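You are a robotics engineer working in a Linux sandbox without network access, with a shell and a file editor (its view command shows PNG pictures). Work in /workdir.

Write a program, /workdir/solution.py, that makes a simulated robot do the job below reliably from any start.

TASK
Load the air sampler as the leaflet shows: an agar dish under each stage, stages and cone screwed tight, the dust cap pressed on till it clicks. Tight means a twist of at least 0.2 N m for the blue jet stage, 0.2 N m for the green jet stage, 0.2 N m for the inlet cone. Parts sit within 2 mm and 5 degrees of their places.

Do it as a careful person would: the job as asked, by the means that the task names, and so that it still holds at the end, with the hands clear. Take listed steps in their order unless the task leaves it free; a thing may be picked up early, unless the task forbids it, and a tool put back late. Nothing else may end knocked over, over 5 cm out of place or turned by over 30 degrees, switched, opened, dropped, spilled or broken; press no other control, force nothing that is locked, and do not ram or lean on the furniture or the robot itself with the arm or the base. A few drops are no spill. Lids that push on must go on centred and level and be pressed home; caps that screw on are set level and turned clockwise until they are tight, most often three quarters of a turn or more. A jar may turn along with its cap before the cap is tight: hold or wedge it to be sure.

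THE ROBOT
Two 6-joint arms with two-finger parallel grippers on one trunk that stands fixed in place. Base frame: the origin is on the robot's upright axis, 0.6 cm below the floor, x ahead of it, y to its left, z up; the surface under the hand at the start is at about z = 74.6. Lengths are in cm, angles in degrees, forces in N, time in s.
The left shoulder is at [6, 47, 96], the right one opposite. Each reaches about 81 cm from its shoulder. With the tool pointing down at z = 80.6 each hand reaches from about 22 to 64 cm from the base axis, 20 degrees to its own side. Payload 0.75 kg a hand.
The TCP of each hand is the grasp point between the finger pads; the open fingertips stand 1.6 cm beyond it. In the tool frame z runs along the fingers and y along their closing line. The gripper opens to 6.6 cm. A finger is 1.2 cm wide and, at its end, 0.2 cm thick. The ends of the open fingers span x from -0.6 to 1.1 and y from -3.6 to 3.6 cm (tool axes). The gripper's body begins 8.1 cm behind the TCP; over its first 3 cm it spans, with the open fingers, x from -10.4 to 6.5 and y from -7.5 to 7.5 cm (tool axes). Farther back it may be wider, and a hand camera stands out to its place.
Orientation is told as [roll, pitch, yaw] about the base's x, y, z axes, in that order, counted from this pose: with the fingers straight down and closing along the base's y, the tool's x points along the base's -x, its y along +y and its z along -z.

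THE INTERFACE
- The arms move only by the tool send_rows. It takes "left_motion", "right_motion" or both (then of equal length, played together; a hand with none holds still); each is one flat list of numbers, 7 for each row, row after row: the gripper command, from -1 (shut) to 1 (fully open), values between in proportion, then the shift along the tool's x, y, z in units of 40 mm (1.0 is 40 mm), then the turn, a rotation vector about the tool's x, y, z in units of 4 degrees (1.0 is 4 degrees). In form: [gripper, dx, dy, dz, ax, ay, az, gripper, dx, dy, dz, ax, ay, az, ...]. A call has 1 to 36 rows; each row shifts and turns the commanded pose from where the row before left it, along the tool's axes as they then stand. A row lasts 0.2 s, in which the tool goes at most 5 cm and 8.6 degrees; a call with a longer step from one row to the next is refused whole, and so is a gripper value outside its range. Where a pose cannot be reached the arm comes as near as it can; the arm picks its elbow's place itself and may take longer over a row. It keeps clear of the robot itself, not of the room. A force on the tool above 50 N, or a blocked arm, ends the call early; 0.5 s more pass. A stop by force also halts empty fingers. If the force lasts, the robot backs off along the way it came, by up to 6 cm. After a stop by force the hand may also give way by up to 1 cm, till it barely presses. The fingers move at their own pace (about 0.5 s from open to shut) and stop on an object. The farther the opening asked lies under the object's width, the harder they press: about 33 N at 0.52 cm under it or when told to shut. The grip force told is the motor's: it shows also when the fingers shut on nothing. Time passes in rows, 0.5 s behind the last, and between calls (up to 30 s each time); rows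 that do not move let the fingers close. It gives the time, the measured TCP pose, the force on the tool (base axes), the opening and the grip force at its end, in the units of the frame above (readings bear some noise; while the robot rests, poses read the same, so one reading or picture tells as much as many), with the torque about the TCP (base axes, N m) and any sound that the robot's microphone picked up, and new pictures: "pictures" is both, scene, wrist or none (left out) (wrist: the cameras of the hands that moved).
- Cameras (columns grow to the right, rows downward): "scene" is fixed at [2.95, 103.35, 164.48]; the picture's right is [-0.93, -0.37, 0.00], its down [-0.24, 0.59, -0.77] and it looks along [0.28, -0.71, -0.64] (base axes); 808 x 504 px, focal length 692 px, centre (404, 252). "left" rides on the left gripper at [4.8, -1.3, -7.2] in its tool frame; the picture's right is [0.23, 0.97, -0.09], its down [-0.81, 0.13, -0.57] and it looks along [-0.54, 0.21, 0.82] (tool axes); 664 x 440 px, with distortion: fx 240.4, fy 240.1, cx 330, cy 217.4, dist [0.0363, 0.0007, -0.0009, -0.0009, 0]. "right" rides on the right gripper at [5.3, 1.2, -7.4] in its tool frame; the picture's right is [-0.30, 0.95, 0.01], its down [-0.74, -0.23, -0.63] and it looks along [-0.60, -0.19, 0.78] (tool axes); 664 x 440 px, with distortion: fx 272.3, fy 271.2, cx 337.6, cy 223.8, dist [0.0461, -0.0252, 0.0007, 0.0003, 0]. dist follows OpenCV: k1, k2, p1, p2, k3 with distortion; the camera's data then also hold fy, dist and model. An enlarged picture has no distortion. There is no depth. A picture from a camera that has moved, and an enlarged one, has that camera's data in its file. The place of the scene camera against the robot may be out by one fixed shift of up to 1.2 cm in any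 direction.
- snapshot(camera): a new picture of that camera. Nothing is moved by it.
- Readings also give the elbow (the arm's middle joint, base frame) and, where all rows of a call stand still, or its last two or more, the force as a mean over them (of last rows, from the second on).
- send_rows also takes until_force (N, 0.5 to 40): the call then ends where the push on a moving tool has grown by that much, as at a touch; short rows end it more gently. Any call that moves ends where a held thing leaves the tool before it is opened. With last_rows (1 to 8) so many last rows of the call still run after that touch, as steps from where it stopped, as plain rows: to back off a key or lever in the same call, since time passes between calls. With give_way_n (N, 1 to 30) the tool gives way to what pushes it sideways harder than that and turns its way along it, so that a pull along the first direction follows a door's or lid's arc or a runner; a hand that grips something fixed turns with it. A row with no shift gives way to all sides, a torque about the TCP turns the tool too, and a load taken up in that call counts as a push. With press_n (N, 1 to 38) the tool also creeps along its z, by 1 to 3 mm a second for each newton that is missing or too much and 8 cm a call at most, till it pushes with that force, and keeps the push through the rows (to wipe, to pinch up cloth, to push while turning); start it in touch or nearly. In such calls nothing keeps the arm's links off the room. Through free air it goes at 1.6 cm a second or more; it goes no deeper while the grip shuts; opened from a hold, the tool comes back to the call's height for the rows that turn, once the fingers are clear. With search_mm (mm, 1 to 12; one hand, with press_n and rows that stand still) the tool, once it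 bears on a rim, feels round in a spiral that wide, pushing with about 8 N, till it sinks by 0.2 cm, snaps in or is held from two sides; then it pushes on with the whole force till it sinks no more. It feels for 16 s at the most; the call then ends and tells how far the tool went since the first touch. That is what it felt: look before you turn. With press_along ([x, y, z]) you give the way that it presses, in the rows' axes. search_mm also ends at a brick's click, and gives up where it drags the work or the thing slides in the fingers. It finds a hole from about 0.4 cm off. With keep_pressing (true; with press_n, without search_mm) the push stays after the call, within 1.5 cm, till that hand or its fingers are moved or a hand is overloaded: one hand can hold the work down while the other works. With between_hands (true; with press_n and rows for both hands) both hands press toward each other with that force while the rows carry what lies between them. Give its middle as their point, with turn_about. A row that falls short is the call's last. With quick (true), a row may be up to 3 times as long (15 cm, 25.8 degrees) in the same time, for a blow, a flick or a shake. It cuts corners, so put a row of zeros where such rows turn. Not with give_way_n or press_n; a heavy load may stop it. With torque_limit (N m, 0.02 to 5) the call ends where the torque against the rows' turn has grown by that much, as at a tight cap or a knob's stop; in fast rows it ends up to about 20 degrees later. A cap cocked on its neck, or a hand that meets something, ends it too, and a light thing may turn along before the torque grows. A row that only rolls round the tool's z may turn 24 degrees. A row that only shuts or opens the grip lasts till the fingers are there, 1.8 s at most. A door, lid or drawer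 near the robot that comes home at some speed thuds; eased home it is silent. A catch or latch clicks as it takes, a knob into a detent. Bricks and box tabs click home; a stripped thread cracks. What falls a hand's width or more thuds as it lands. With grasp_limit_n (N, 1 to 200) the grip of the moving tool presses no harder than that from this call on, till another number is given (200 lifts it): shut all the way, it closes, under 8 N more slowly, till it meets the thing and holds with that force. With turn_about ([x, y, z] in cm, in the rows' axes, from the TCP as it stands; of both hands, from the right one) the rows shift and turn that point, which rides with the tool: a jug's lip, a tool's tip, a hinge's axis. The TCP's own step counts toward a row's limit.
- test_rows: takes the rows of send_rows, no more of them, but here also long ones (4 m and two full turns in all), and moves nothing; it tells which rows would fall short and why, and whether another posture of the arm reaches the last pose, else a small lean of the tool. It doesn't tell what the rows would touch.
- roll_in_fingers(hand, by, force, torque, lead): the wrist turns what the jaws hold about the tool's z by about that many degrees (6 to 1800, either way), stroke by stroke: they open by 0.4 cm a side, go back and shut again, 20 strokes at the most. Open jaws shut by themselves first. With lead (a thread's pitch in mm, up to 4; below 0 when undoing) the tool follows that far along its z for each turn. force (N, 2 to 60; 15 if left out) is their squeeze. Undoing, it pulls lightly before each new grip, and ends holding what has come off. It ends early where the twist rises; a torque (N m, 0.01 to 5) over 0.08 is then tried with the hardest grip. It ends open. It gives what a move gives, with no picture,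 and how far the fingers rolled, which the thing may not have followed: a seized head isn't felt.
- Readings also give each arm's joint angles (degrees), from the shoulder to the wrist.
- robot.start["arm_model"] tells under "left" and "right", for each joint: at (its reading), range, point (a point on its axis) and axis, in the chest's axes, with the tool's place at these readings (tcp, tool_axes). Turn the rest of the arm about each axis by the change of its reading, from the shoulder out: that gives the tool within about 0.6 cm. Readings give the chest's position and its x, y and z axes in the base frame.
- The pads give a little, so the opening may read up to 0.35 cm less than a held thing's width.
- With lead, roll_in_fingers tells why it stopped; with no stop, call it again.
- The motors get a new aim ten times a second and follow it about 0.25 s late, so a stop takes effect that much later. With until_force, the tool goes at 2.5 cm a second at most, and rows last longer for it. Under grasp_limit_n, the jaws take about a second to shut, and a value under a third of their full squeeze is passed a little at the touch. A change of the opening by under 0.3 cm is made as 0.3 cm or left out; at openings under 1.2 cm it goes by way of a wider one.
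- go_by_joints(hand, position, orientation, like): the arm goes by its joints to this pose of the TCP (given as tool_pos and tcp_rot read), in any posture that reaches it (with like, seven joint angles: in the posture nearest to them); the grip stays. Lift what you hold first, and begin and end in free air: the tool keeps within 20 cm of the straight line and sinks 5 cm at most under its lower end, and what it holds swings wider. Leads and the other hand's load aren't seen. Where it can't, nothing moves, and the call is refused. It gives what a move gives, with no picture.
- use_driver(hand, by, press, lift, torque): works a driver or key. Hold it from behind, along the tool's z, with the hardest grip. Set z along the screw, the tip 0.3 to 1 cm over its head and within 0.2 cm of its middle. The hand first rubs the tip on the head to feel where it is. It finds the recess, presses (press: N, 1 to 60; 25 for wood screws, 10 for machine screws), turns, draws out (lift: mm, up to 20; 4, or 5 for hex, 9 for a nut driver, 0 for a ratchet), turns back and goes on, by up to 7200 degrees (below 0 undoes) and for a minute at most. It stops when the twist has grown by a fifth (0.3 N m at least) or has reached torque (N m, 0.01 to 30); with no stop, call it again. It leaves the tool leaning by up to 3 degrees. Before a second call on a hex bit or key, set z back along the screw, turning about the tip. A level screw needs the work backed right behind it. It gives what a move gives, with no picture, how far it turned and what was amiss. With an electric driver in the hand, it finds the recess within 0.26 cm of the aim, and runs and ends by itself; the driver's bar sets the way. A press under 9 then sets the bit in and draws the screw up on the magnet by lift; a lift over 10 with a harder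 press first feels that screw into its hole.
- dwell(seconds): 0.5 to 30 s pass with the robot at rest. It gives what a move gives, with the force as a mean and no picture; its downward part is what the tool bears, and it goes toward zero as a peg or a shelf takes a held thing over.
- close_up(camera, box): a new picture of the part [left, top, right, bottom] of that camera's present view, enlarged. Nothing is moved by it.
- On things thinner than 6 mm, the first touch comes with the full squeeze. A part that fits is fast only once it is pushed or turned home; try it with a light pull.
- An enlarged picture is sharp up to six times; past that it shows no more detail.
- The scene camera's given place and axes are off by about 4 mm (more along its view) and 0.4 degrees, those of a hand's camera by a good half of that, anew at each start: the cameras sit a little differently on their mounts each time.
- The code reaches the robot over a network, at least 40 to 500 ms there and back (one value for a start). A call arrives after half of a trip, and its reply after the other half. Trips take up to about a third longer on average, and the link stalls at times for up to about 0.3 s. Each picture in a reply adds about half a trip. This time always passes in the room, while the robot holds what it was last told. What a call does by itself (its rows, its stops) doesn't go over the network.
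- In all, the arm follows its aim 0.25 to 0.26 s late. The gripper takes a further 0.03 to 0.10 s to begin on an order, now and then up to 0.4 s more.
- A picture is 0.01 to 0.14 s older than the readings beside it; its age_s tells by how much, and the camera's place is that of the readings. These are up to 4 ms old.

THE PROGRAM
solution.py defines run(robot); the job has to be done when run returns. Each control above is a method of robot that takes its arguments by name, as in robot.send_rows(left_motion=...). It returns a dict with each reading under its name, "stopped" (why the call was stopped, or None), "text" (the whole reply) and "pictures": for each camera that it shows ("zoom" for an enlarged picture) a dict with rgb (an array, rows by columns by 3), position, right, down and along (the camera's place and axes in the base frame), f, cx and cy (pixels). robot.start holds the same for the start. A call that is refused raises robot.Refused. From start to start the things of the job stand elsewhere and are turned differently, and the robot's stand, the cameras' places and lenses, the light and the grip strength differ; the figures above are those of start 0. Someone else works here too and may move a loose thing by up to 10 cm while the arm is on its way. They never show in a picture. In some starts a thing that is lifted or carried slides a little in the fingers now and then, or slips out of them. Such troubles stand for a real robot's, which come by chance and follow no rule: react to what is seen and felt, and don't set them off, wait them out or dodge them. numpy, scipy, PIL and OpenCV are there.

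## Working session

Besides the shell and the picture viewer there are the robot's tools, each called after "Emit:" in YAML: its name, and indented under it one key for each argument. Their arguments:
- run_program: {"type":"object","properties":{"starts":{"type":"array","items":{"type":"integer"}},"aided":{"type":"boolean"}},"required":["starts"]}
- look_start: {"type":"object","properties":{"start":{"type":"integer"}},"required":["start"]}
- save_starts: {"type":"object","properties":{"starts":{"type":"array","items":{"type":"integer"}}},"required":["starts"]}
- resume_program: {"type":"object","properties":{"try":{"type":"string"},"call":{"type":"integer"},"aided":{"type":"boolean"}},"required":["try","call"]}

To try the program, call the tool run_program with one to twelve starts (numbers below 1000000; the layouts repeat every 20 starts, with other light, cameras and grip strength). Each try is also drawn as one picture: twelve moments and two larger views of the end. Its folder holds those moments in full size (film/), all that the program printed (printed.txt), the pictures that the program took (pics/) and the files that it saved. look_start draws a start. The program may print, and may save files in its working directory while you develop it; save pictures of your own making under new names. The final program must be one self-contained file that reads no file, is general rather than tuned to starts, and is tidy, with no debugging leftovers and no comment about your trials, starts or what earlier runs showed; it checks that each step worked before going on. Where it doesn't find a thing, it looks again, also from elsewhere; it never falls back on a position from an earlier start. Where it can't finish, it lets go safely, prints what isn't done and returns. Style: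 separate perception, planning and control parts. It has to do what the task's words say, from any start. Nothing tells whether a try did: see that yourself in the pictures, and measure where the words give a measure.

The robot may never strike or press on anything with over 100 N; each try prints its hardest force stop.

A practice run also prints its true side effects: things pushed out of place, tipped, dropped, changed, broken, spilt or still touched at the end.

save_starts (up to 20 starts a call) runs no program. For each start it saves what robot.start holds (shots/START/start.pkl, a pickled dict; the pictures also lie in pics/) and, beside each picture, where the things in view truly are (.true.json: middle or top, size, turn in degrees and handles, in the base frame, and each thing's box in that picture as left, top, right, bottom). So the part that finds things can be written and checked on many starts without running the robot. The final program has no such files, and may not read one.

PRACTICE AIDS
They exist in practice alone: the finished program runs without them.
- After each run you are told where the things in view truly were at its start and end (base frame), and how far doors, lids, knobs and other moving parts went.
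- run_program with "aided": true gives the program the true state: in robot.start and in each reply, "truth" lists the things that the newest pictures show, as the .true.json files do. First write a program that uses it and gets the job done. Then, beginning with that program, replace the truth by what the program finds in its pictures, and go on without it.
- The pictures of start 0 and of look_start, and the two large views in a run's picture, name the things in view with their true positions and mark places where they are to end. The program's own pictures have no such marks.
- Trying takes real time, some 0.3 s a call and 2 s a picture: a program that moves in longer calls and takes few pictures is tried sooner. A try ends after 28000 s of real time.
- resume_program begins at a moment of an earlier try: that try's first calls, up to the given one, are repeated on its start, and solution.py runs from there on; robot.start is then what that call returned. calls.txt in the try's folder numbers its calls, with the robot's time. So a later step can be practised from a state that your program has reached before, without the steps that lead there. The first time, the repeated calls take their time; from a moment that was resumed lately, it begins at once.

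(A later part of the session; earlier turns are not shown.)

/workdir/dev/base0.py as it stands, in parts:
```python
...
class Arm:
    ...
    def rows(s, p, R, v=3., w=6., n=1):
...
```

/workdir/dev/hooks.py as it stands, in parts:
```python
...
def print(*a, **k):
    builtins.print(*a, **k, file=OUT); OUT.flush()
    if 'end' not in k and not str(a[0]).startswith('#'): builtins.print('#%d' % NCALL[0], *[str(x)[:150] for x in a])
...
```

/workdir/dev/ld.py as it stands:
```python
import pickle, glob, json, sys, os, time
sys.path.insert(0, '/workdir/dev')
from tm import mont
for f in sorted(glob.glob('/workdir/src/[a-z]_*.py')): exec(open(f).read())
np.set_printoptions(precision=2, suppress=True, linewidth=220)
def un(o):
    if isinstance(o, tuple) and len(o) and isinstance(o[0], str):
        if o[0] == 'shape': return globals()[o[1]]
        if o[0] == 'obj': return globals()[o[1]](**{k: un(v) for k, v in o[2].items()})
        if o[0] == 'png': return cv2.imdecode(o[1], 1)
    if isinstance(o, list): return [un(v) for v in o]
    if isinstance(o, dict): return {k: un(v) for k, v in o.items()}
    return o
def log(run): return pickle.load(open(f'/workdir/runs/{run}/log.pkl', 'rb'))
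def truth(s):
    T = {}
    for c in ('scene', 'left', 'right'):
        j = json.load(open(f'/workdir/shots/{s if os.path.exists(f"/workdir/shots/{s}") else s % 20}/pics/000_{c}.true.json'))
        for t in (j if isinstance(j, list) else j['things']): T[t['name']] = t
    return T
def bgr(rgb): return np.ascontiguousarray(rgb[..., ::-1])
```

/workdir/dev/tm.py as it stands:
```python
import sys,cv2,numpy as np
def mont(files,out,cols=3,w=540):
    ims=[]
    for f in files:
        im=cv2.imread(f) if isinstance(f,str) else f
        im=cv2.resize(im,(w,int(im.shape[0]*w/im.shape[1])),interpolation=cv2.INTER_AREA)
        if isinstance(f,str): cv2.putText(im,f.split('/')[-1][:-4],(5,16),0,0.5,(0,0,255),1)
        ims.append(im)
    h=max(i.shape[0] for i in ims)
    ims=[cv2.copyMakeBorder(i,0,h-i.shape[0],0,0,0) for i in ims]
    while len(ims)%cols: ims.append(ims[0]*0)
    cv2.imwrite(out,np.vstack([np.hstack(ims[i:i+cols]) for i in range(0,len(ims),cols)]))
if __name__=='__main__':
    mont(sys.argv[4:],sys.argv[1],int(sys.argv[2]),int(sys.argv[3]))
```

```bash
cd /workdir && sed -n 1,330p src/f_job.py
```

```text
# ======================================================================================
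# The job
# ======================================================================================

class Stuck(Exception):
    """The job can't be finished."""


def look(arm, guess, doubt, blockers=(), least=0.57):
    """Where the arm's camera sees a body that should be near a guess, or None."""
    box = arm.camera.box_round(guess.middle, guess.radius + doubt.across + 0.8)
    if box is None:
        return None
    match = fit_body(arm.view(box), guess, doubt, (arm.fingers, *blockers))
    surprise = min(angle_between(match.body.axis, guess.axis) / 40, 0.15)
    return match.body if match.quality > least + surprise else None


def take_bearings(arm, landmark, doubt):
    """Sets an arm's pose right by a look at a part of the stack; returns that part as it was seen, or None."""
    seen = look(arm, landmark, doubt)
    if seen:
        arm.correct(step=landmark.top - arm.level_by(seen).top)
    return seen


class Crew:
    """The two arms at the bench; one works while the other is parked."""

    def __init__(self, robot):
        self.link = Link(robot)
        self.arms = [Arm(self.link, "left"), Arm(self.link, "right")]
        self.bench = Bench(Camera.of(robot.start["pictures"]["scene"]))
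        self.parked = set()

    def park(self, arm):
        if arm not in self.parked:
            arm.follow(route(self.bench, arm, park_pose(arm)))
            self.parked.add(arm)

    def travel(self, arm, goal, opening=FULL_OPENING):
        self.park(self.arms[arm is self.arms[0]])
        self.parked.discard(arm)
        if not arm.load:
            arm.renew_aim()
            arm.asked_opening = opening
        arm.follow(route(self.bench, arm, within_reach(arm.linkage, goal)))

    def nearest_arm(self, point):
        return min(self.arms, key=lambda arm: flat_length(point[:2] - arm.linkage.shoulder[:2]))

    def come_over(self, grasp, landmark, height):
        """Brings an empty hand over a part of the stack, and sets its pose right until a look confirms it."""
        arm, landmark = grasp.arm, replace(landmark, axis=Z)
        for rise, swing in ((0, 0), (-1, 0), (2, 0), (0, 20), (-1, 20), (0, -20), (-1, -20)):
            turned = replace(grasp, heading=grasp.heading + swing)
            self.travel(arm, viewing_pose(self.bench, turned, landmark, height + rise))
            seen = take_bearings(arm, landmark, Doubt(3.2, 2.5, 5))
            if seen and seen.lean < 1.5:
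                return
            if swing and not seen:
                arm.linkage = arm.motors
        raise Mishap("the sampler is not in sight")


class Surveyor:
    """Finds the sampler, the leaflet and the parts with the hands' cameras."""
    STEPS = ((-6, 14), (8, 26), (10, 4), (-20, 8), (-8, 42), (20, 30), (-22, 30))   # ahead, and to either side
    SWINGS = (0, 35, -35)       # turns of the hand that bring into sight what the fingers hide

    def __init__(self, crew):
        self.crew, self.bench = crew, crew.bench

    @property
    def spots(self):
        return [self.bench.spot(ahead, side * aside) for ahead, aside in self.STEPS for side in (1, -1)]

    def look_down(self, arm, spot, swing):
        """Takes a camera over a spot of the bench; tells whether the hand can get there."""
        pose = vantage(self.bench, arm, np.r_[spot[:2], self.bench.table], 36, swing)
        if pose:
            self.crew.travel(arm, pose)
        return pose is not None

    def sightings(self, arm, wide, spot, reach):
        """Takes a closer look at each circle near a spot; yields the bodies with their tints."""
        bench = self.bench
        blockers, known = [b for b in (arm.fingers, bench.sampler) if b], list(bench.stack)
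        for middle in Overhead(wide, np.r_[spot[:2], bench.table], reach).circles():
            box = arm.camera.box_round(middle, 6.5)
            if box and not self.is_hidden(arm, middle, known):
                found = identify(arm.view(box), middle, bench.scale, blockers, bench_grey(wide))
                if found:
                    known.append(found[0])
                    yield found

    def is_hidden(self, arm, point, bodies):
        sight, leaflet = np.linspace(point, arm.camera.eye, 80), self.bench.leaflet
        return any(body.distance(sight).min() < 0 for body in bodies) or leaflet and leaflet.hides(point, sight[-1])

    def measure(self, arm, socket):
        """The socket at its true size and place, from a look from either side."""
        pose, looks = require(vantage(self.bench, arm, socket.top, 22), "the sampler is out of reach"), []
        for flank in flanks(arm, pose, socket.foot):
            self.crew.travel(arm, flank)
            seen = require(look(arm, socket, Doubt(3, 2.5, 4), least=0.5), "the sampler is not in sight")
            socket = arm.level_by(seen)
            looks.append((arm.joints, socket.in_tool(arm.pose)))
        socket = arm.triangulate(looks)
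        require(abs(socket.scale - 1) < 0.15, "the two looks at the sampler disagree")
        return socket

    def find_sampler(self):
        """Finds the sampler; its socket tells the size of the parts and the height of the bench."""
        bench = self.bench
        for swing, spot in itertools.product(self.SWINGS, self.spots):
            arm = self.crew.nearest_arm(spot)
            if not self.look_down(arm, spot, swing):
                continue
            wide = arm.view()
            socket = next((body for body, _ in self.sightings(arm, wide, spot, 20) if body.shape is SOCKET), None)
            if socket:
                heading = fit_housing(wide, socket).heading
                socket = self.measure(arm, arm.level_by(socket))
                bench.sampler, bench.stack = Sampler(socket, heading), [socket]
                bench.scale, bench.table = socket.scale, socket.at(-Sampler.HEIGHT)[2]
                bench.middle, bench.heading = socket.foot, heading
                return
        raise Stuck("the sampler was not found")

    def read_order(self):
        """The names of the parts in the order that the leaflet shows."""
        bench = self.bench
        for left, swing in ((0, 0), (9, 0), (-9, 0), (18, 0), (-18, 0), (12, 30), (-12, -30)):
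            leaflet = Leaflet(bench.spot(22, left), bench.heading + swing, 1.0)
            for _ in range(2):
                arm = self.crew.nearest_arm(leaflet.foot)
                self.crew.travel(arm, reading_pose(arm, leaflet))
                view = arm.view(arm.camera.box_round(leaflet.at(np.array([0, Leaflet.HEIGHT / 2])), 22))
                leaflet, quality = find_leaflet(view, leaflet)
                if quality < 0.5:
                    break
                order = read_leaflet(view, leaflet)
                if order:
                    bench.leaflet, bench.heading = leaflet, leaflet.heading
                    return order
        raise Stuck("the leaflet could not be read")

    def near_stack(self, spot):
        return flat_length(spot - self.bench.base.foot) < 20

    def scan(self, spot, reach, swing):
        """Enters what stands near a spot in the bench's list; returns those things."""
        arm, bench = self.crew.nearest_arm(spot), self.bench
        if not self.look_down(arm, spot, swing):
            return []
        levelled = self.near_stack(spot) and take_bearings(arm, bench.tower, Doubt(4, 3, 5))
        seen = list(self.sightings(arm, arm.view(), spot, reach))
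        bodies = [body for body, _ in seen]
        if bodies and not levelled:
            bodies = arm.correct(bodies, turn_onto(np.median([body.axis for body in bodies], axis=0), Z))
        return bench.enter([(replace(body, axis=Z), tint) for body, (_, tint) in zip(bodies, seen)
                            if bench.could_be_loose(body)])

    def search(self, names, first_spots=()):
        """Looks from one place after another until all these parts are known."""
        for swing, spot in itertools.product(self.SWINGS, (*first_spots, *self.spots)):
            if len(self.bench.named(names)) == len(names):
                return
            self.scan(spot, 24, swing)
        raise Stuck(f"not found: {', '.join(name for name in names if name not in self.bench.named(names))}")

    def make_out(self, arm, kind, point, grey):
        """A part near a point, however it lies, or None."""
        bench, box = self.bench, arm.camera.box_round(point, 6.5)
        guess = Body(kind.shape, point - kind.shape.height / 2 * Z, Z, bench.scale)
        return box and identify_fallen(arm.view(box), guess, kind, [arm.fingers, bench.sampler, *bench.stack], grey)

    def glimpse(self, arm, kind, spot, wide):
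        """Looks for a fallen part on the stack and in each lump near a spot; returns its body or None."""
        bench, grey = self.bench, bench_grey(wide)
        known = [thing.body for thing in bench.things if not thing.fallen]
        points = [bench.stack[-1].top + kind.shape.height / 3 * Z] * int(self.near_stack(spot))
        for middle in Overhead(wide, np.r_[spot[:2], bench.table + 1], 24).lumps(kind, grey):
            sight = np.linspace(arm.camera.eye, middle, 80)
            if not self.is_hidden(arm, middle, known) and not arm.fingers.contains(sight).any():
                gaps = np.minimum(bench.sampler.distance(sight), bench.stack[-1].distance(sight))
                points.append(next(iter(sight[gaps < 1]), middle))
        return next(filter(None, (self.make_out(arm, kind, point, grey) for point in points[:6])), None)

    def confirm(self, arm, kind, body, grey):
        """Looks at a body from one side after another; returns it once two looks agree on how it lies."""
        looks = [body]
        for pose in side_views(self.bench, arm, body):
            self.crew.travel(arm, pose)
            seen = self.make_out(arm, kind, body.middle, grey)
            note('HUNT', body.middle, round(body.lean), seen and seen.middle, seen and seen.axis)  #D
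            if seen and any(angle_between(seen.axis, other.axis) < 8 for other in looks if other):
                return seen
            looks.append(seen)
        return None

    def hunt(self, thing, kind):
        """Finds a fallen part anew: first where it fell, then all over the bench."""
        nearby = itertools.product(self.SWINGS[:2], [thing.body.middle])
        for swing, spot in itertools.chain(nearby, itertools.product(self.SWINGS, self.spots)):
            arm = self.crew.nearest_arm(spot)
            wide = self.look_down(arm, spot, swing) and arm.view()
            body = wide and self.glimpse(arm, kind, spot, wide)
            if body:
                thing.body = body
                body = self.confirm(arm, kind, body, bench_grey(wide))
            if body:
                thing.fallen = body.lean > 9 or self.bench.on_stack(body)
                thing.body = body if thing.fallen else body.pointed(Z)
                return thing
        raise Stuck("a fallen part was not found again")

    def locate(self, name, names):
        """Looks afresh at one of these parts and at what stands round it."""
        spots = []
        for swing in 2 * self.SWINGS:
            self.search(names, spots)
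            stale = self.bench.named(names)[name]
            if stale.fallen:
                return self.hunt(stale, PARTS[name])
            spots = [stale.body.foot]
            seen = self.scan(spots[0], 15, swing)
            self.bench.things = self.bench.without(stale).things
            thing = self.bench.named(names).get(name)
            if thing in seen:
                return thing
        raise Mishap("it is not where it was seen")


class Carrier:
    """Takes single parts and puts them on the stack or on the bench."""

    def __init__(self, crew):
        self.crew, self.bench = crew, crew.bench
        self.kind = self.grasp = None       # of the part in hand
        self.station = None                 # a grasp at the stack, and its arm's linkage as set right there

    def close_on(self, grasp, body, force):
        """Brings the open fingers from just beyond a body's end round it and shuts them; returns the body."""
        arm = grasp.arm
        arm.settle(grasp.over(body, 0.8), 0.3, 0.3)
        body = require(look(arm, body, Doubt(0.9, 0.8, 3), [self.bench.sampler]), "the part is not under the hand")
        arm.settle(grasp.over(body, 0.4), 0.08, 0.2)
        arm.glide(grasp.on(body), 0.3, nudge=True)
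        arm.settle(grasp.on(body), 0.12, 0.1, tries=4)
        require(np.linalg.norm(arm.pose.pos - grasp.on(body).pos) < 0.45, "the fingers do not get round the part")
        arm.set_fingers(0, force, rows=8)
        require(grasp.holds(body), "the fingers missed the part")
        return body

    def check_load(self):
        """Sees how the load lies in the fingers; returns it as it stands in the room."""
        arm = self.grasp.arm
        guess = arm.load.in_world(arm.pose)
        seen = look(arm, guess, Doubt(0.8, 0.8, 8)) or look(arm, guess, Doubt(1.5, 1.5, 25), least=0.5)
        arm.load = require(self.grasp.holds(guess) and seen, "the part is not in the fingers").in_tool(arm.pose)
        return seen

    def lift(self, grasp, body, thing=None):
        """Grips and lifts a loose thing or the newcomer."""
        arm, self.grasp = grasp.arm, grasp
        arm.load = self.close_on(grasp, body, self.kind.grip_force).in_tool(arm.pose)
        self.crew.link.snaps = 0
        self.bench.things, self.bench.newcomer = self.bench.without(thing).things, None
        arm.glide(arm.pose.shifted(2.5 * Z), 0.6)
        self.check_load()

    def take(self, grasp, thing):
        arm, body, bench = grasp.arm, thing.body, self.bench
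        self.crew.travel(arm, viewing_pose(bench, grasp, body, 4.5), grasp.opening_for(body))
        seen = require(look(arm, body, Doubt(3, 2, 10 if thing.fallen else 5), [bench.sampler]), "the part has moved")
        thing.body = seen if thing.fallen else arm.level_by(seen)
        grasp = replace(grasp, lean=turn_vector(turn_onto(body.axis, thing.body.axis) @ turn(grasp.lean)))
        goal = grasp.over(thing.body, 0.8)
        arm.glide(goal.shifted(max((arm.pose.pos - goal.pos)[2] - 1, 0) * Z))
        self.lift(grasp, thing.body, thing)

    def leave_at(self, body, fallen):
        """Enters the part that was in hand where it should now be looked for."""
        self.bench.things.append(Thing(body, self.kind.tint, fallen))
        self.bench.shaken |= fallen

    def set_down(self, relay, doubtful):
        """Lowers the load until it is borne, and lets go of it; a doubtful one then counts as fallen."""
        grasp, place, arm = relay.put, relay.place, relay.put.arm
        self.crew.travel(arm, grasp.carrying(place.shifted(2.5 * Z)))
        with contextlib.suppress(Mishap):
            self.check_load()
        for height in np.arange(1.2, -2.5, -0.4):
            arm.glide(grasp.carrying(place.shifted(height * Z)), 0.3, free=height > 1, nudge=True)
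            st(arm, 'down', place.foot + height * Z)  #D
            if arm.load.in_world(arm.pose).foot[2] > place.foot[2] + height + 0.45:
                break
        self.leave_at(place, fallen=doubtful)
        arm.let_go(grasp.opening_for(place))

    def at_stack(self, grasp):
        return replace(grasp, heading=grasp.arm.bearing_of(self.bench.base.foot))

    def holding_at(self, foot):
        """The pose at the stack that holds the load upright with its foot at a point."""
        return self.at_stack(self.grasp).carrying(replace(self.grasp.arm.load, foot=foot, axis=Z))

    def bring(self, grasp, thing):
        """Takes a part and holds it over the stack, where the empty hand has taken its bearings before."""
        arm, bench = grasp.arm, self.bench
        self.crew.come_over(self.at_stack(grasp), bench.tower, 3.5)
        self.station = self.at_stack(grasp), arm.linkage
        self.take(grasp, thing)
        self.grasp, arm.linkage = self.station
        self.crew.travel(arm, self.holding_at(bench.stack[-1].top + 2.3 * Z))

    def line_up(self, offset):
        """Brings the load from over the stack to just over the rim that it goes onto."""
        arm, bench, rim = self.grasp.arm, self.bench, self.bench.base.top
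        seen = look(arm, bench.tower, Doubt(0.7, 0.5, 1), [self.check_load()], 0.5)
        if seen:
            arm.correct(step=rim - seen.top)
        note('direct', seen and seen.top - rim)  #D
        if bench.stack[-1].shape is DISH:
            arm.settle(self.holding_at(bench.stack[-1].top + 0.4 * Z), 0.12, 0.25)
        arm.settle(self.holding_at(rim + offset + 0.28 * Z), 0.04, 0.14, tries=12)
        st(arm, 'above', rim)  #D
```

```bash
cd /workdir && sed -n 330,600p src/f_job.py
```

```text
    def lower(self):
        """Lowers the load straight down to its seat; tells whether it got there without catching on the rim."""
        arm = self.grasp.arm
        start, foot, sink = arm.pose, arm.load.in_world(arm.pose).foot, arm.load.shape.sink
        for depth in np.linspace(0, sink, 2 + int(sink)) + 0.1:
            level = self.bench.base.top[2] - depth
            arm.glide(start.shifted((level - foot[2]) * Z), 0.2, free=False, nudge=True)
            load = self.check_load()
            st(arm, 'lower', self.bench.base.top)  #D
            if load.foot[2] > level + 0.68 or load.lean > 3:
                return False
        return True

    def put_on_stack(self):
        """Puts the load from over the stack onto its seat. Where it catches, its drift and lean tell the miss."""
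        arm, bench, offset = self.grasp.arm, self.bench, np.zeros(3)
        for _ in range(6):
            self.line_up(offset)
            if self.lower():
                bench.newcomer = bench.base.seat_for(arm.load.shape)
                arm.let_go(self.grasp.opening_for(arm.load))
                return
            print('CAUGHT')  #D
            load = arm.load.in_world(arm.pose)
            miss = 0.5 * (load.foot - bench.base.top - offset) + 4 * load.axis / max(load.lean, 4)
            offset = offset - miss * [1, 1, 0]
            arm.glide(arm.pose.shifted(1.5 * Z), 0.4, free=False)
            arm.glide(self.holding_at(bench.stack[-1].top + 2.3 * Z), 0.6)
        raise Mishap("it does not go on")

    def sits_true(self):
        """Looks at the newcomer; tells whether it is level, centred and down on its seat or thread."""
        (grasp, linkage), bench = self.station, self.bench
        grasp.arm.linkage, seat = linkage, bench.base.seat_for(bench.newcomer.shape)
        for height, doubt in ((2.2, Doubt(0.6, 0.8, 5)), (4, Doubt(2.4, 1.5, 15))):
            self.crew.travel(grasp.arm, viewing_pose(bench, grasp, seat, height + 2.5 * bench.shaken))
            body = look(grasp.arm, seat, doubt)
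            if body and body.foot[2] > seat.foot[2] - 1.2 and body.lean < 9:
                bench.newcomer = body
                note('inspect', bench.shortfall, np.degrees(body.axis[:2])); truth(grasp.arm)  #D
                return np.linalg.norm(bench.shortfall) < 0.6 and body.lean < 2.2
        bench.newcomer = None
        self.leave_at(seat.shifted(2.5 * Z), fallen=True)
        raise Mishap("it is not on its seat")

    def reseat(self):
        self.lift(self.station[0], self.bench.newcomer)
        self.put_on_stack()

    def free_hands(self):
        """Puts down what is still held, notes where a lost part may be, and lifts the open hands."""
        bench = self.bench
        for arm in set(self.crew.arms) - self.crew.parked:
            load = arm.load and arm.load.in_world(arm.pose)
            if load and self.grasp.holds(load):
                relay = require(plan_set_down(bench, self.grasp), "there is no room to put it down")
                self.set_down(relay, doubtful=True)
                continue
            if load and self.station and flat_length(load.foot - bench.base.foot) < 1.5:
                bench.newcomer, bench.shaken = load, True
            elif load:
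                self.leave_at(load, fallen=True)
            arm.let_go(arm.opening + 1.3)


class Fastener:
    """Screws the newcomer tight or presses it home."""
    TIGHT = 0.26        # N m: what is asked, and a margin for the wrist's own friction
    AMPLE = 0.48        # N m
    LEAD = 0.2          # cm for each turn of a thread
    NEAR = 0.14         # cm: a part that is seen less far above its seat may be home
    GIVE = 0.18         # cm: fingers that close by more than this in a stroke are sliding off
    PUSH = 36           # N

    def __init__(self, crew, carrier):
        self.crew, self.bench, self.carrier = crew, crew.bench, carrier

    def turn_on(self, stroke):
        """Turns the gripped newcomer, near its seat in short steps; returns the hand's turn and the greatest twist."""
        arm, bench = stroke.grasp.arm, self.bench
        start, opening, twists = arm.pose.shifted(-0.1 * Z), arm.opening, []
        slack = 360 * (bench.shortfall[2] - self.NEAR) / self.LEAD
        angles = [angle for angle in range(0, stroke.sweep, 5) if angle > slack or angle % 50 == 0] + [stroke.sweep]
        with contextlib.suppress(Slip):
            for first, last in zip(angles, angles[1:]):
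                arm.follow(arc_path(arm.linkage, start, bench.newcomer.foot, first, last), free=False)
                twists.append(arm.twist)
                if arm.twist > self.AMPLE or arm.opening < opening - self.GIVE:
                    break
        print('#   twists', (100 * np.array(twists)).round().astype(int), 'dz %.2f' % (arm.pose.pos - start.pos)[2], arm.opening, arm.reading('grasp_force'))  #D
        return angles[len(twists)], max(twists, default=0)

    def swing_back(self, stroke, angle):
        """Lets go of the newcomer after a turn by this angle, and goes back over it."""
        arm, body = stroke.grasp.arm, self.bench.newcomer
        above = stroke.grasp.over(body, 0.8)
        arm.set_fingers(FULL_OPENING)
        arm.follow([*straight_path(arm.linkage, arm.pose, above.turned(turn(-angle * Z), body.foot), 0.5),
                    *arc_path(arm.linkage, above, body.foot, angle, 0)])

    def screw_tight(self, force):
        """Turns stroke by stroke, until a new grip meets ample twist at once or only slides round the tight part."""
        bench = self.bench
        stroke = require(plan_stroke(bench, self.crew.arms), "no hand can turn it")
        note('stroke', stroke.grasp.arm.side, stroke.grasp.tilt, stroke.sweep)  #D
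        self.crew.come_over(stroke.grasp, bench.newcomer, 3.2)
        level, slid, most = np.inf, 0, 0        # where it has last sunk to; the turn and the greatest twist since then
        for _ in range(4 + 1000 // stroke.sweep):
            grip = force if bench.shortfall[2] > self.NEAR and most < self.TIGHT else FULL_GRIP
            bench.newcomer = self.carrier.close_on(stroke.grasp, bench.newcomer, grip)
            note('turned', bench.shortfall); truth(stroke.grasp.arm)  #D
            if bench.shortfall[2] < level - self.LEAD / 4:
                level, slid, most = bench.shortfall[2], 0, 0
            angle, twist = self.turn_on(stroke)
            self.swing_back(stroke, angle)
            firm = twist > self.AMPLE and angle <= (45 if most > self.AMPLE else 20)
            if firm and bench.shortfall[2] < self.NEAR or slid >= 240 and most > self.TIGHT:
                truth(stroke.grasp.arm)  #D
                return
            slid, most = slid + angle, max(most, twist)
        raise Mishap("it does not get tight")

    def press_home(self):
        """Pushes the newcomer down with the fingertips, ever harder, until it has clicked."""
        bench, link = self.bench, self.crew.link
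        grasp = self.carrier.at_stack(require(plan_stroke(bench, self.crew.arms), "no hand can press it").grasp)
        arm, touch = grasp.arm, pressing_pose(grasp, bench.newcomer.top)
        note('press', arm.side, grasp.tilt, bench.shortfall)  #D
        self.crew.come_over(grasp, bench.newcomer, 3.2)
        arm.set_fingers(1.3, rows=5)
        arm.settle(touch.shifted(0.4 * Z), 0.1, 0.2)
        arm.glide(touch.shifted(-0.1 * Z), 0.2, free=False, nudge=True)
        joints, snaps = arm.joints, link.snaps
        for force in range(6, self.PUSH + 15, 3):
            arm.send([arm.resting_aim(joints, -force * Z)] * 3)
            note('  depth', force, arm.pose.to_world(PINCH) - touch.to_world(PINCH), arm.reading("wrist_force").round())  #D
            if link.snaps > snaps or arm.reading("wrist_force")[2] > self.PUSH:
                break
        arm.glide(touch.shifted(1.5 * Z), 0.6, free=False)
        arm.set_fingers(FULL_OPENING)
        require(self.carrier.sits_true(), "it does not sit true")
        require(link.snaps, "it has not clicked")


class Job:
    ATTEMPTS = 8        # at one step
    STEPS = 40          # at the most; a part takes two if all goes well

    def __init__(self, robot):
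        self.crew = Crew(robot)
        self.bench, self.arms = self.crew.bench, self.crew.arms
        self.surveyor, self.carrier = Surveyor(self.crew), Carrier(self.crew)
        self.fastener = Fastener(self.crew, self.carrier)
        self.order = list(PARTS)

    @property
    def to_do(self):
        return self.order[len(self.bench.stack[1:]):]

    def do(self):
        for arm in self.arms:
            calibrated = arm.calibrate_camera()
            self.crew.park(arm)
            if not calibrated:
                note('calib failed', arm.side)  #D
                arm.calibrate_camera()
        self.persist("sampler", self.surveyor.find_sampler)
        note('gauge', self.bench.scale * 100, self.bench.table)  #D
        self.order = self.persist("leaflet", self.surveyor.read_order)
        self.persist("parts", self.surveyor.search, self.order)
        report(self)  #D
        for name in self.order:
            self.persist(name, self.make_ready, name)
        for _ in range(self.STEPS):
            if self.to_do:
                self.persist(self.to_do[0], self.advance, self.to_do[0])

    def persist(self, subject, step, *details):
        """Tries a step until it works, with free hands for each new attempt."""
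        for attempt in range(self.ATTEMPTS):
            try:
                if attempt:
                    self.carrier.free_hands()
                return step(*details)
            except Mishap as mishap:
                print(f"{subject}: {mishap}")
        raise Stuck(f"trouble with the {subject}")

    def make_ready(self, name):
        """Moves a part aside if no hand could take it beside the stack as that will be when the part is due."""
        thing = self.bench.named(self.to_do).get(name)
        if thing and (thing.fallen or not mounting_grasp(self.bench.when_due(name, self.to_do), self.arms, thing.body)):
            self.carrier.kind = PARTS[name]
            self.relay(name, self.surveyor.locate(name, self.to_do))

    def relay(self, name, thing):
        """Moves a part to where a hand can take it for mounting."""
        relay = plan_relay(self.bench.without(thing), self.bench.when_due(name, self.to_do), self.arms, thing.body)
        require(relay, "there is no room to take it")
        note('RELAY', name, relay.take.arm.side, relay.take.tilt, relay.take.heading, relay.place.foot, relay.place.lean, relay.cost)  #D
        self.carrier.take(relay.take, thing)
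        self.carrier.set_down(relay, doubtful=thing.body.lean > 45)

    def advance(self, name):
        """Takes the part that is due a step farther."""
        self.carrier.kind = PARTS[name]
        NAME[0] = name  #D
        if self.bench.newcomer:
            self.fasten(PARTS[name])
        else:
            self.fetch(name)

    def fetch(self, name):
        bench, thing = self.bench, self.surveyor.locate(name, self.to_do)
        grasp = mounting_grasp(bench.without(thing), self.arms, thing.body)
        if not grasp:
            self.relay(name, thing)
        elif bench.shaken and bench.stack[-1].shape is DISH:
            bench.doubt_top()
        else:
            note('MOUNT', name, grasp.arm.side, grasp.tilt, grasp.heading, grasp.cost)  #D
            self.carrier.bring(grasp, thing)
            self.carrier.put_on_stack()

    def fasten(self, kind):
        if not self.carrier.sits_true():
            print('RESEAT')  #D
            self.carrier.reseat()
            require(self.carrier.sits_true(), "it does not sit true")
        if kind.shape is CAP:
            self.fastener.press_home()
        elif kind.shape is not DISH:
            self.fastener.screw_tight(kind.grip_force)
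        self.bench.accept_newcomer()

    def clear_hands(self):
        self.carrier.free_hands()
        for arm in self.arms:
            self.crew.park(arm)


def run(robot):
    job = Job(robot)
    try:
        job.do()
    except (Stuck, Mishap) as trouble:
        print(f"Stopped: {trouble}.")
    try:
        job.persist("hands", job.clear_hands)
    except Stuck:
        print("The hands could not be cleared.")
    print(f"Not done: {', '.join(job.to_do)}." if job.to_do else "The sampler is loaded.")
```

```bash
cd /workdir && ls runs | tail -15 && cat dev/aims.py | head -40 && cat dev/t_plan.py | head -60
```

```text
028_start203
028_start205
028_start215
029_start300
029_start301
029_start302
029_start303
029_start304
029_start305
029_start306
029_start307
029_start308
029_start309
029_start310
029_start311
exec(open('/workdir/dev/ld.py').read())
L=log(sys.argv[1]); C={e[1]:e for e in L if e[0]=='call'}
for n in map(int,sys.argv[2].split(',')):
    a=C[n][3]; side='left' if 'left_motion' in a else 'right'; r=[C[k][4] for k in range(1,n) if side+'_tool_pos' in C[k][4]][-1]
    p=Pose(np.array(r[side+'_tool_pos']),Rotation.from_euler('xyz',r[side+'_tcp_rot'],degrees=True).as_matrix()@TOOL_DOWN); print(n,p.pos)
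    for row in np.reshape(a[side+'_motion'],(-1,7))[:int(sys.argv[3])]:
        p=Pose(p.to_world(4*row[1:4]),p.axes@turn(4*row[4:])); print('  ',p.pos.round(1),Rotation.from_matrix(p.axes@TOOL_DOWN).as_euler('xyz',degrees=True).round())
    print(C[n][4]['stopped'])
exec(open('/workdir/dev/ld.py').read())
class R: start=pickle.load(open('/workdir/shots/13/start.pkl','rb'))
def setup(x,y,h,scale,table,leaf):
    c=Crew(R); b=c.bench; b.table,b.scale=table,scale
    so=Body(SOCKET,np.array([x,y,table+6*scale]),Z,scale); b.sampler=Sampler(so,h); b.stack=[so]; b.middle,b.heading=so.foot,h
    b.leaflet=Leaflet(b.spot(*leaf),h,1.0); return c,b
if sys.argv[1]=='stack':
  for x,y in ((44,0),(48,0),(52,0),(55,0),(58,0),(55,6),(37,48)):
    c,b=setup(x,y,0 if y<40 else 50,1.08,75.5,(20,0)); out=[]
    for sh in (DISH,STAGE,DISH,STAGE,DISH,CONE,CAP):
        m=[t for t in TILTS if mounting_cost(b,c.arms[0],sh,t)<np.inf]
        b.newcomer=b.base.seat_for(sh); s=plan_stroke(b,c.arms) if sh is not DISH else None
        out.append('%s:%s'%(m[:1],s and (s.grasp.tilt,s.sweep))); b.accept_newcomer()
    print(x,y,*out)
else:
    c,b=setup(37,48,42,.94,74.4,(22,4)); b.leaflet=Leaflet(np.array([57,63,74.4]),50,1); b.heading=50
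    P={'brown agar dish':(40.4,59.6),'blue jet stage':(49.5,55.8),'yellow agar dish':(48.5,15.8),'green jet stage':(53.6,39.5),'red agar dish':(28.9,43.1),'inlet cone':(40.9,24.8),'dust cap':(31.4,79.1)}
    b.enter([(Body(PARTS[n].shape,np.r_[p,74.4],Z,.94),PARTS[n].chroma*np.exp(1j*np.radians(PARTS[n].hue))) for n,p in P.items()])
    for n in P:
        t=b.named(list(P))[n]; g=mounting_grasp(b.when_due(n,list(P)),c.arms,t.body); t0=time.time()
        r=plan_relay(b.without(t),b.when_due(n,list(P)),c.arms,t.body)
        print(n,g and (g.arm.side,g.tilt,round(g.heading),round(g.cost,1)),r and r.foot,round(time.time()-t0,1))
    print([vantage(b,c.nearest_arm(s),s,36) is not None for s in Surveyor(c).spots])
```

```bash
cd /workdir && cat dev/hooks.py && cat dev/calls.py && cat dev/tr.py
```

```text
# ---- development hooks ----
import pickle, time, builtins, traceback
np.set_printoptions(precision=2, suppress=True, linewidth=220)
LOG = []; NCALL = [0]; NAME = ['']; OUT = open('trace.txt', 'w'); SUM = []
def print(*a, **k):
    builtins.print(*a, **k, file=OUT); OUT.flush()
    if 'end' not in k and not str(a[0]).startswith('#'): builtins.print('#%d' % NCALL[0], *[str(x)[:150] for x in a])
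def note(*a): print('#%d' % NCALL[0], *['%.2f' % x if isinstance(x, float) else x for x in a])
def st(a, tag, ref=None):
    p = a.pose; b = a.load and a.load.in_world(p)
    note(tag, *(('foot-ref', b.foot - ref, 'tilt', np.degrees(b.axis[:2])) if ref is not None else ('pinch', p.to_world(PINCH))), 'F', a.reading('wrist_force').round(), 'T', a.reading('ft_torque'), 'w', a.opening, a.reading('grasp_force'))
def truth(a):
    T = [t for t in a.link.readings.get('truth', []) if NAME[0] in t['name']]
    if 'truth' in a.link.robot.start:
        T = [t for t in a.link.call('snapshot', camera=a.side)['truth'] if NAME[0] in t['name']]
        note('TRUTH', [(t['centre'], t['foot_top_z'], t['yaw'], t['tilt']) for t in T])
def report(job):
    b = job.bench; LOG.append(('bench', _plain([(t.body, t.tint) for t in b.things]), _plain(b.sampler), _plain(b.leaflet), b.table, b.scale, job.to_do[:]))
    note('order', [n[:2] for n in job.to_do], 'sampler', b.sampler.socket.foot, b.sampler.heading, 'leaflet', b.leaflet.foot, 'things', len(b.things))
    for n, t in b.named(job.to_do).items(): note('  ', n, t.body.foot, float(np.degrees(np.angle(t.tint))), abs(t.tint))
def _plain(o):
    if isinstance(o, Shape) and isinstance(o.rings, tuple): return ('shape', [k for k in ('SOCKET', 'STAGE', 'DISH', 'CONE', 'CAP') if globals()[k] is o][0])
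    if hasattr(o, '__dataclass_fields__'): return ('obj', type(o).__name__, {k: _plain(getattr(o, k)) for k in o.__dataclass_fields__})
    if isinstance(o, (list, tuple)): return [_plain(x) for x in o]
    return o
def _wrap():
    global fit_body, look
    call0 = Link.call
    def call(self, name, **a):
        r = call0(self, name, **a); NCALL[0] += 1
        LOG.append(('call', NCALL[0], name, a, {k: v for k, v in r.items() if k != 'pictures'}))
        extra = [l for l in r['text'].split('\n') if not l.startswith(('left_', 'right_', 'chest', 'time_s', 'taken', 'stopped', 'stops so')) and 'f, cx and cy' not in l and 'joints allow' not in l]
        if r['stopped'] or extra: note(name, 'STOP' if r['stopped'] else 'TEXT', r['stopped'] or '', extra)
        return r
    Link.call = call
    view0 = Arm.view
    def view(self, box=None):
        v = view0(self, box); LOG.append(('view', NCALL[0], ('png', cv2.imencode('.png', v.rgb)[1]), _plain(v.camera), _plain(self.fingers))); return v
    Arm.view = view
    learn0 = Friction.learn
    def learn(self, q, aim, senses):
        LOG.append(('lag', NCALL[0], self.linkage.sense, q, aim, senses, self.lag(q, senses))); learn0(self, q, aim, senses)
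    Friction.learn = learn
    settle0 = Arm.settle
    def settle(self, goal, *a, **k):
        n = NCALL[0]; r = settle0(self, goal, *a, **k); LOG.append(('settle', n, NCALL[0] - n, a, self.pose.to_world(PINCH) - goal.to_world(PINCH))); return r
    Arm.settle = settle
    fit0 = fit_body
    def fit_body(view, guess, doubt, blockers=()):
        m = fit0(view, guess, doubt, blockers)
        LOG.append(('fit', NCALL[0], _plain(guess), _plain(doubt), _plain(blockers), _plain(m))); LAST[0] = m
        return m
    look0 = look
    def look(arm, guess, *a, **k):
        LAST[0] = None; b = look0(arm, guess, *a, **k); m = LAST[0]
        if m: note('   look', _plain(guess.shape)[1], float(m.quality), m.body.middle - guess.middle, np.degrees((m.body.axis - guess.axis)[:2]).round(1), '' if b else 'REJECTED')
        else: note('   look: out of view')
        return b
LAST = [None]
_wrap()
_run0 = run
def run(robot):
    try: _run0(robot)
    except Exception: print('CRASH', traceback.format_exc()[-140:]); print('#', traceback.format_exc())
    finally: pickle.dump(LOG, open('log.pkl', 'wb'))
exec(open('/workdir/dev/ld.py').read())
L=log(sys.argv[1]); a,b=int(sys.argv[2]),int(sys.argv[3])
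for e in L:
    if e[0]=='call' and a<=e[1]<=b:
        r=e[4]; arg=e[3]
        side='left' if 'left_motion' in arg else 'right'
        if e[2]!='send_rows': print(e[1],e[2]); continue
        print(e[1],'t%.0f'%r['time_s'],side[0],len(arg[side+'_motion'])//7,{k:v for k,v in arg.items() if 'motion' not in k} or '',np.array(r[side+'_tool_pos']),np.array(r[side+'_tcp_rot']).round(),r[side+'_gripper_width'],r[side+'_grasp_force'],np.array(r[side+'_wrist_force']).round(),np.array(r[side+'_ft_torque']),(r['stopped'] or '')[:70], r.get('sound') or '')
import sys,re
t=open(f'/workdir/runs/{sys.argv[1]}/trace.txt').read()
t=re.sub(r'#\d+ send_rows TEXT +\[".{0,12}joints allow.*\n','',t)
a,b=(int(x) for x in sys.argv[2:4]); pat=sys.argv[4] if len(sys.argv)>4 else ''
n=0
for l in t.split('\n'):
    m=re.search(r'#(\d+)',l)
    if m: n=int(m[1])
    if a<=n<=b and ((not re.search(pat[1:],l)) if pat.startswith('!') else re.search(pat,l)): print(re.sub(r'(?<![\d])0\.(?=\d)','.',re.sub(r' +',' ',l).replace('[ ','[').replace(' ]',']'))[:230])
```

```bash
cd /workdir && python3 dev/calls.py 029_start305 140 180 | cut -c1-170; python3 - <<'E'
exec(open('/workdir/dev/ld.py').read())
import glob
# how far does the hand move while the fingers shut, over all runs of 029
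D=[]
for d in sorted(glob.glob('/workdir/runs/029_*')):
    L=log(d.split('/')[-1]); last={}
    for e in L:
        if e[0]!='call': continue
        r,a=e[4],e[3]
        if e[2]=='send_rows' and 'grasp_limit_n' in a:
            side='left' if 'left_motion' in a else 'right'
            if a[side+'_motion'][0]==-1 and len(a[side+'_motion'])==56:
                dp=np.array(r[side+'_tool_pos'])-last[side+'_tool_pos']
                D.append((*dp,r[side+'_joint angles'][3]))
        last.update({k:np.array(v) for k,v in r.items() if 'tool_pos' in k})
D=np.array(D); print(len(D))
for lo,hi in ((0,40),(40,50),(50,70),(70,180)):
    m=(D[:,3]>=lo)&(D[:,3]<hi); print(lo,hi,m.sum(),D[m,:3].mean(0),D[m,:3].std(0),np.abs(D[m,:3]).max(0))
E
```

```text
140 close_up
141 go_by_joints
142 t286 l 16  [44.21 14.4  86.59] [ -4. -18. -37.] 6.59 0.0 [ 7. -7. -0.] [0.09 0.07 0.01]  
143 close_up
144 go_by_joints
145 t292 l 17  [57.92  8.23 82.63] [ -4. -20. -34.] 6.59 0.1 [-16.  11.   0.] [-0.05 -0.19  0.03]  
146 close_up
147 t295 l 5  [58.25  7.97 82.17] [ -4. -19. -34.] 6.59 0.0 [-19.  13.   0.] [-0.23 -0.22 -0.01]  
148 t298 l 11  [58.38  8.09 77.93] [ -4. -18. -33.] 6.59 0.1 [-12.   8.   3.] [0.04 0.17 0.04]  
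149 close_up
150 t300 l 5  [58.43  8.07 77.33] [ -4. -18. -34.] 6.59 0.0 [-18.  12.   4.] [-0.16 -0.09  0.04]  
151 t303 l 7  [58.44  8.06 76.43] [ -4. -18. -33.] 6.59 0.1 [-14.   9.   3.] [-0.1  -0.13  0.04]  
152 t304 l 4  [58.45  8.09 76.3 ] [ -4. -18. -34.] 6.59 0.0 [-13.  10.   3.] [-0.09 -0.01  0.05]  
153 t307 l 8 {'grasp_limit_n': 9} [58.76  7.83 77.28] [ -4. -19. -34.] 3.1 0.0 [ 9. -6.  1.] [ 0.2   0.22 -0.02]  
154 t309 l 4 {'grasp_limit_n': 200} [58.97  7.67 78.03] [ -4. -20. -34.] 4.39 0.2 [-6.  4.  1.] [ 0.    0.03 -0.01]  
155 t311 l 7  [58.79  7.75 79.41] [ -4. -19. -34.] 4.39 0.0 [-2.  1. -7.] [-0.14 -0.25  0.02]  
156 go_by_joints
157 t316 l 15  [51.97 13.46 99.75] [ -4. -10. -34.] 6.59 0.1 [ 19. -14.   5.] [0.09 0.02 0.01]  
158 close_up
159 close_up
160 close_up
161 close_up
162 close_up
163 go_by_joints
164 t329 l 17  [43.65 14.66 86.35] [ -3. -20. -38.] 6.59 0.1 [11. -8. -1.] [0.18 0.3  0.03]  
165 close_up
166 go_by_joints
167 t336 l 17  [57.67  8.85 80.95] [ -4. -19. -34.] 6.59 0.0 [-21.  15.   2.] [-0.19 -0.27  0.03]  
168 close_up
169 t338 l 5  [58.4   8.44 79.73] [ -4. -18. -34.] 6.59 0.1 [-19.  12.   2.] [-0.07 -0.15  0.03]  
170 t341 l 7  [58.63  8.35 77.61] [ -4. -18. -34.] 6.59 0.1 [-12.   9.   4.] [0.08 0.28 0.01]  
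171 close_up
172 t343 l 4  [58.62  8.3  77.27] [ -4. -19. -34.] 6.59 0.2 [-12.   8.   3.] [-0.01  0.04  0.03]  
173 t345 l 7  [58.46  8.37 76.04] [ -4. -18. -34.] 6.59 0.0 [ 9. -7.  1.] [0.19 0.28 0.02]  
174 t347 l 4  [58.61  8.29 76.34] [ -4. -19. -34.] 6.59 0.0 [ 9. -6.  2.] [0.13 0.32 0.04]  
175 t349 l 8 {'grasp_limit_n': 9} [58.76  8.15 76.76] [ -4. -19. -34.] 4.97 6.4 [ 17. -12.   0.] [ 0.3   0.24 -0.02]  
176 t352 l 8  [58.69  8.18 78.63] [ -4. -18. -34.] 4.97 5.7 [-1.  1. -7.] [-0.18 -0.27 -0.01]  
177 close_up
178 t360 l 32  [44.69 14.5  86.39] [ -3. -20. -37.] 4.97 6.1 [ 7. -4.  2.] [ 0.17  0.32 -0.01]  
179 close_up
180 close_up
300
0 40 29 [ 0.02 -0.02  0.04] [0.07 0.07 0.21] [0.31 0.26 0.98]
40 50 136 [-0.01  0.    0.  ] [0.05 0.05 0.07] [0.12 0.2  0.29]
50 70 55 [-0.01 -0.01  0.  ] [0.05 0.05 0.06] [0.2  0.26 0.31]
70 180 80 [ 0.   -0.   -0.01] [0.04 0.03 0.04] [0.22 0.11 0.21]
```

```bash
cd /workdir && python3 - <<'E'
exec(open('/workdir/dev/ld.py').read())
L=log('029_start305')
for e in L:
    if e[0]=='lag' and 125<=e[1]<=180:
        _,n,s,q,aim,sen,lag=e
        print(n,q[:3].round(1),sen[:3].astype(int),'true',(q-aim)[:3].round(2),'model',lag[:3].round(2))
E
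```

```text
127 [35.2 35.7 48.4] [-1  1 -1] true [ 0.03  2.07 -0.52] model [0.1  1.26 0.31]
135 [43.1 36.7 43. ] [1 0 0] true [-0.12  0.36  0.79] model [-0.09  2.47  0.14]
142 [39.  24.9 95.5] [-1  1  0] true [0.21 1.63 0.21] model [0.07 1.65 0.05]
145 [35.7 57.5 43.5] [0 1 0] true [0.16 0.7  0.28] model [0.02 1.79 0.2 ]
147 [35.7 60.8 37.6] [-1  1 -1] true [0.24 0.11 1.55] model [0.11 1.32 0.11]
148 [35.5 64.7 38.1] [-1  1 -1] true [0.06 0.39 0.83] model [0.15 0.84 0.39]
150 [35.5 65.4 37.6] [ 1  1 -1] true [-0.12  0.56  0.39] model [-0.07  0.57  0.55]
151 [35.5 66.1 38.1] [1 1 1] true [-0.13  0.3   0.87] model [-0.08  0.57  0.5 ]
152 [35.5 66.5 37.6] [ 1  1 -1] true [-0.17  0.5   0.39] model [-0.1   0.4   0.56]
157 [34.8 39.7 42.5] [0 0 0] true [0.03 2.21 0.41] model [-0.01  1.49  0.49]
164 [39.6 23.6 98.7] [0 0 0] true [-0.04  2.24 -0.42] model [-0.01  1.2   0.38]
167 [35.4 57.6 46.4] [-1  1 -1] true [0.16 0.15 1.26] model [0.1  0.45 0.48]
169 [35.2 62.8 38.2] [-1  1 -1] true [0.08 0.45 0.79] model [0.12 0.28 0.77]
170 [35.2 65.  38.1] [1 1 1] true [-0.16  0.75  0.11] model [-0.12  0.38  0.74]
172 [35.3 65.3 38.2] [1 1 1] true [-0.12  0.71  0.24] model [-0.13  0.6   0.52]
173 [35.3 65.9 39.2] [0 1 1] true [-0.    0.52  1.23] model [-0.01  0.66  0.42]
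174 [35.2 66.  38.5] [ 0  1 -1] true [-0.02  0.52  0.84] model [-0.01  0.58  0.76]
176 [35.2 64.7 36.7] [ 0 -1 -1] true [-0.02  3.86 -0.14] model [-0.01  2.86  0.79]
178 [38.9 25.  96. ] [0 1 1] true [-0.05  1.24 -0.25] model [-0.01  0.62  0.44]
```

```bash
cd /workdir && python3 - <<'E'
exec(open('/workdir/dev/ld.py').read())
L=log('029_start305'); C={e[1]:e for e in L if e[0]=='call'}
for n in (145,147,148,150,151,152,153,154,155,170,172,173,174,175,176):
    r=C[n][4]; a=C[n][3]; rows=np.reshape(a['left_motion'],(-1,7))
    print(n,r['left_joint angles'],(4*rows[:,1:4].sum(0)).round(2),(4*rows[:,4:].sum(0)).round(1),[l for l in r['text'].split('\n') if 'joints' in l][:1])
E
sed -n '/^class Linkage/,/^class Camera\|^@dataclass/p' src/a_geometry.py | head -110
```

```text
145 [35.7, 57.6, 0.0, 43.4, 3.8, 59.2, -0.2] [-12.1    3.83   9.52] [-1.6 -0.8 -2.8] ["left joints allow a turn about the tool's z of: [170.0, -170.0]"]
147 [35.7, 60.9, 0.0, 37.5, 3.8, 63.0, 0.0] [-0.33  0.08  0.56] [ 0.1  1.3 -0.3] ["left joints allow a turn about the tool's z of: [170.0, -170.0]"]
148 [35.5, 64.8, 0.0, 37.8, 4.2, 59.1, -0.1] [1.42 0.31 4.08] [0.1 0.2 0. ] ["left joints allow a turn about the tool's z of: [170.0, -170.0]"]
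150 [35.5, 65.5, 0.0, 37.6, 4.1, 58.6, -0.4] [ 0.26 -0.13  0.62] [-0.1  0.1  0.3] ["left joints allow a turn about the tool's z of: [170.0, -170.0]"]
151 [35.5, 66.3, 0.0, 37.8, 4.1, 57.4, -0.2] [0.31 0.03 0.9 ] [ 0.1  0.  -0.2] ["left joints allow a turn about the tool's z of: [170.0, -170.0]"]
152 [35.5, 66.6, 0.0, 37.4, 4.1, 57.7, -0.4] [ 0.14 -0.    0.13] [-0.   0.3  0.2] ["left joints allow a turn about the tool's z of: [170.0, -170.0]"]
153 [35.5, 66.5, 0.0, 35.8, 4.1, 58.8, -0.4] [-0.87  0.08 -1.19] [ 0.  -1.3 -0.3] ["left joints allow a turn about the tool's z of: [170.0, -170.0]"]
154 [35.5, 66.4, 0.0, 34.7, 4.1, 59.5, -0.4] [-0.69 -0.1  -0.81] [ 0.1 -0.6  0. ] ["left joints allow a turn about the tool's z of: [170.0, -170.0]"]
155 [35.5, 65.4, 0.0, 33.8, 4.1, 62.2, -0.4] [-1.91 -0.27 -3.64] [-0.  -1.7  0.2] ["left joints allow a turn about the tool's z of: [170.0, -170.0]"]
170 [35.2, 64.9, 0.0, 38.1, 4.2, 58.5, -1.1] [ 0.61 -0.07  2.09] [-0.1 -0.3  0.3] ["left joints allow a turn about the tool's z of: [170.0, -170.0]"]
172 [35.2, 65.3, 0.0, 38.0, 4.2, 58.1, -1.1] [ 0.09 -0.02  0.32] [ 0.  -0.1 -0. ] ["left joints allow a turn about the tool's z of: [170.0, -170.0]"]
173 [35.3, 66.1, 0.0, 39.0, 4.3, 56.5, -1.2] [0.31 0.19 0.85] [-0.   0.  -0.1] ["left joints allow a turn about the tool's z of: [170.0, -170.0]"]
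174 [35.3, 66.1, 0.0, 38.4, 4.3, 56.8, -0.9] [-0.05  0.01 -0.06] [-0.1  0.   0.1] ["left joints allow a turn about the tool's z of: [170.0, -170.0]"]
175 [35.2, 66.1, 0.0, 37.7, 4.4, 57.2, -1.2] [-0.85 -0.11 -1.11] [ 0.1 -1.4 -0.3] ["left joints allow a turn about the tool's z of: [170.0, -170.0]"]
176 [35.2, 64.7, 0.0, 36.6, 4.4, 60.1, -1.2] [-1.94 -0.29 -3.83] [ 0.1 -1.5  0.4] ["left joints allow a turn about the tool's z of: [170.0, -170.0]"]
class Linkage:
    """An arm's six joints: waist, shoulder, elbow, forearm roll, wrist pitch and wrist roll."""
    UPPER_ARM, FOREARM, HAND, CRANK = 30.585, 30.0, 19.975, 11.227

    def __init__(self, model, chest):
        self.shoulder = np.array(chest) + model["point"][1]
        self.sense = np.sign(model["axis"][0][2])
        self.limits = np.delete(np.array(model["range"]), 2, axis=0)
        self.twist = np.eye(3)      # how the hand is turned off its readings, in the waist's axes

    def chain(self, q):
        """The elbow, the wrist and the tool's pose at these joint angles."""
        waist = turn(self.sense * q[0] * Z)
        elbow = self.shoulder + self.UPPER_ARM * (waist @ turn((q[1] + self.CRANK) * Y))[:, 2]
        forearm = turn((q[1] + q[2]) * Y)
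        wrist = elbow + self.FOREARM * waist @ forearm[:, 2]
        hand = turn(self.sense * q[3] * Z) @ turn(q[4] * Y) @ turn(self.sense * q[5] * Z)
        axes = waist @ self.twist @ forearm @ hand
        return elbow, wrist, Pose(wrist + self.HAND * axes[:, 2], axes)

    def pose(self, q):
        return self.chain(q)[2]

    def torques(self, q, force):
        """The joints' torques (N m) by which the fingertips exert a force."""
        tips = np.array([self.pose(q + step).to_world(PINCH) for step in np.eye(7, 6) * np.degrees(0.01)])
        return (tips[:6] - tips[6]) @ force

    def to_wrist(self, pose):
        return pose.pos - self.HAND * pose.axes[:, 2] - self.shoulder

    def spare_reach(self, pose):
        return self.UPPER_ARM + self.FOREARM - np.linalg.norm(self.to_wrist(pose))

    def corrected(self, q, rotation, step):
        """The linkage whose hand, at these joint angles, is turned about the wrist and shifted by so much more."""
        waist, linkage = turn(self.sense * q[0] * Z), copy.copy(self)
        linkage.twist, linkage.shoulder = waist.T @ rotation @ waist @ self.twist, self.shoulder + step
        return linkage

    def joints(self, pose):
        """The joint angles for a pose, elbow up; beyond reach, those of the stretched arm."""
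        wrist = self.to_wrist(pose)
        span, a, b = np.linalg.norm(wrist), self.UPPER_ARM, self.FOREARM
        cosines = [(span ** 2 - a * a - b * b) / (2 * a * b), wrist[2] / span,
                   (span ** 2 + a * a - b * b) / (2 * a * span)]
        bend, slope, lift = np.degrees(np.arccos(np.clip(cosines, -1, 1)))
        m = (turn(bearing(wrist) * Z) @ self.twist @ turn((slope - lift + bend) * Y)).T @ pose.axes
        pitch = np.degrees(np.arccos(np.clip(m[2, 2], -1, 1)))
        return np.array([self.sense * bearing(wrist), slope - lift - self.CRANK, bend + self.CRANK,
                         self.sense * bearing(m[:, 2]), pitch, self.sense * bearing([-m[2, 0], m[2, 1]])])


@dataclass(frozen=True)
```

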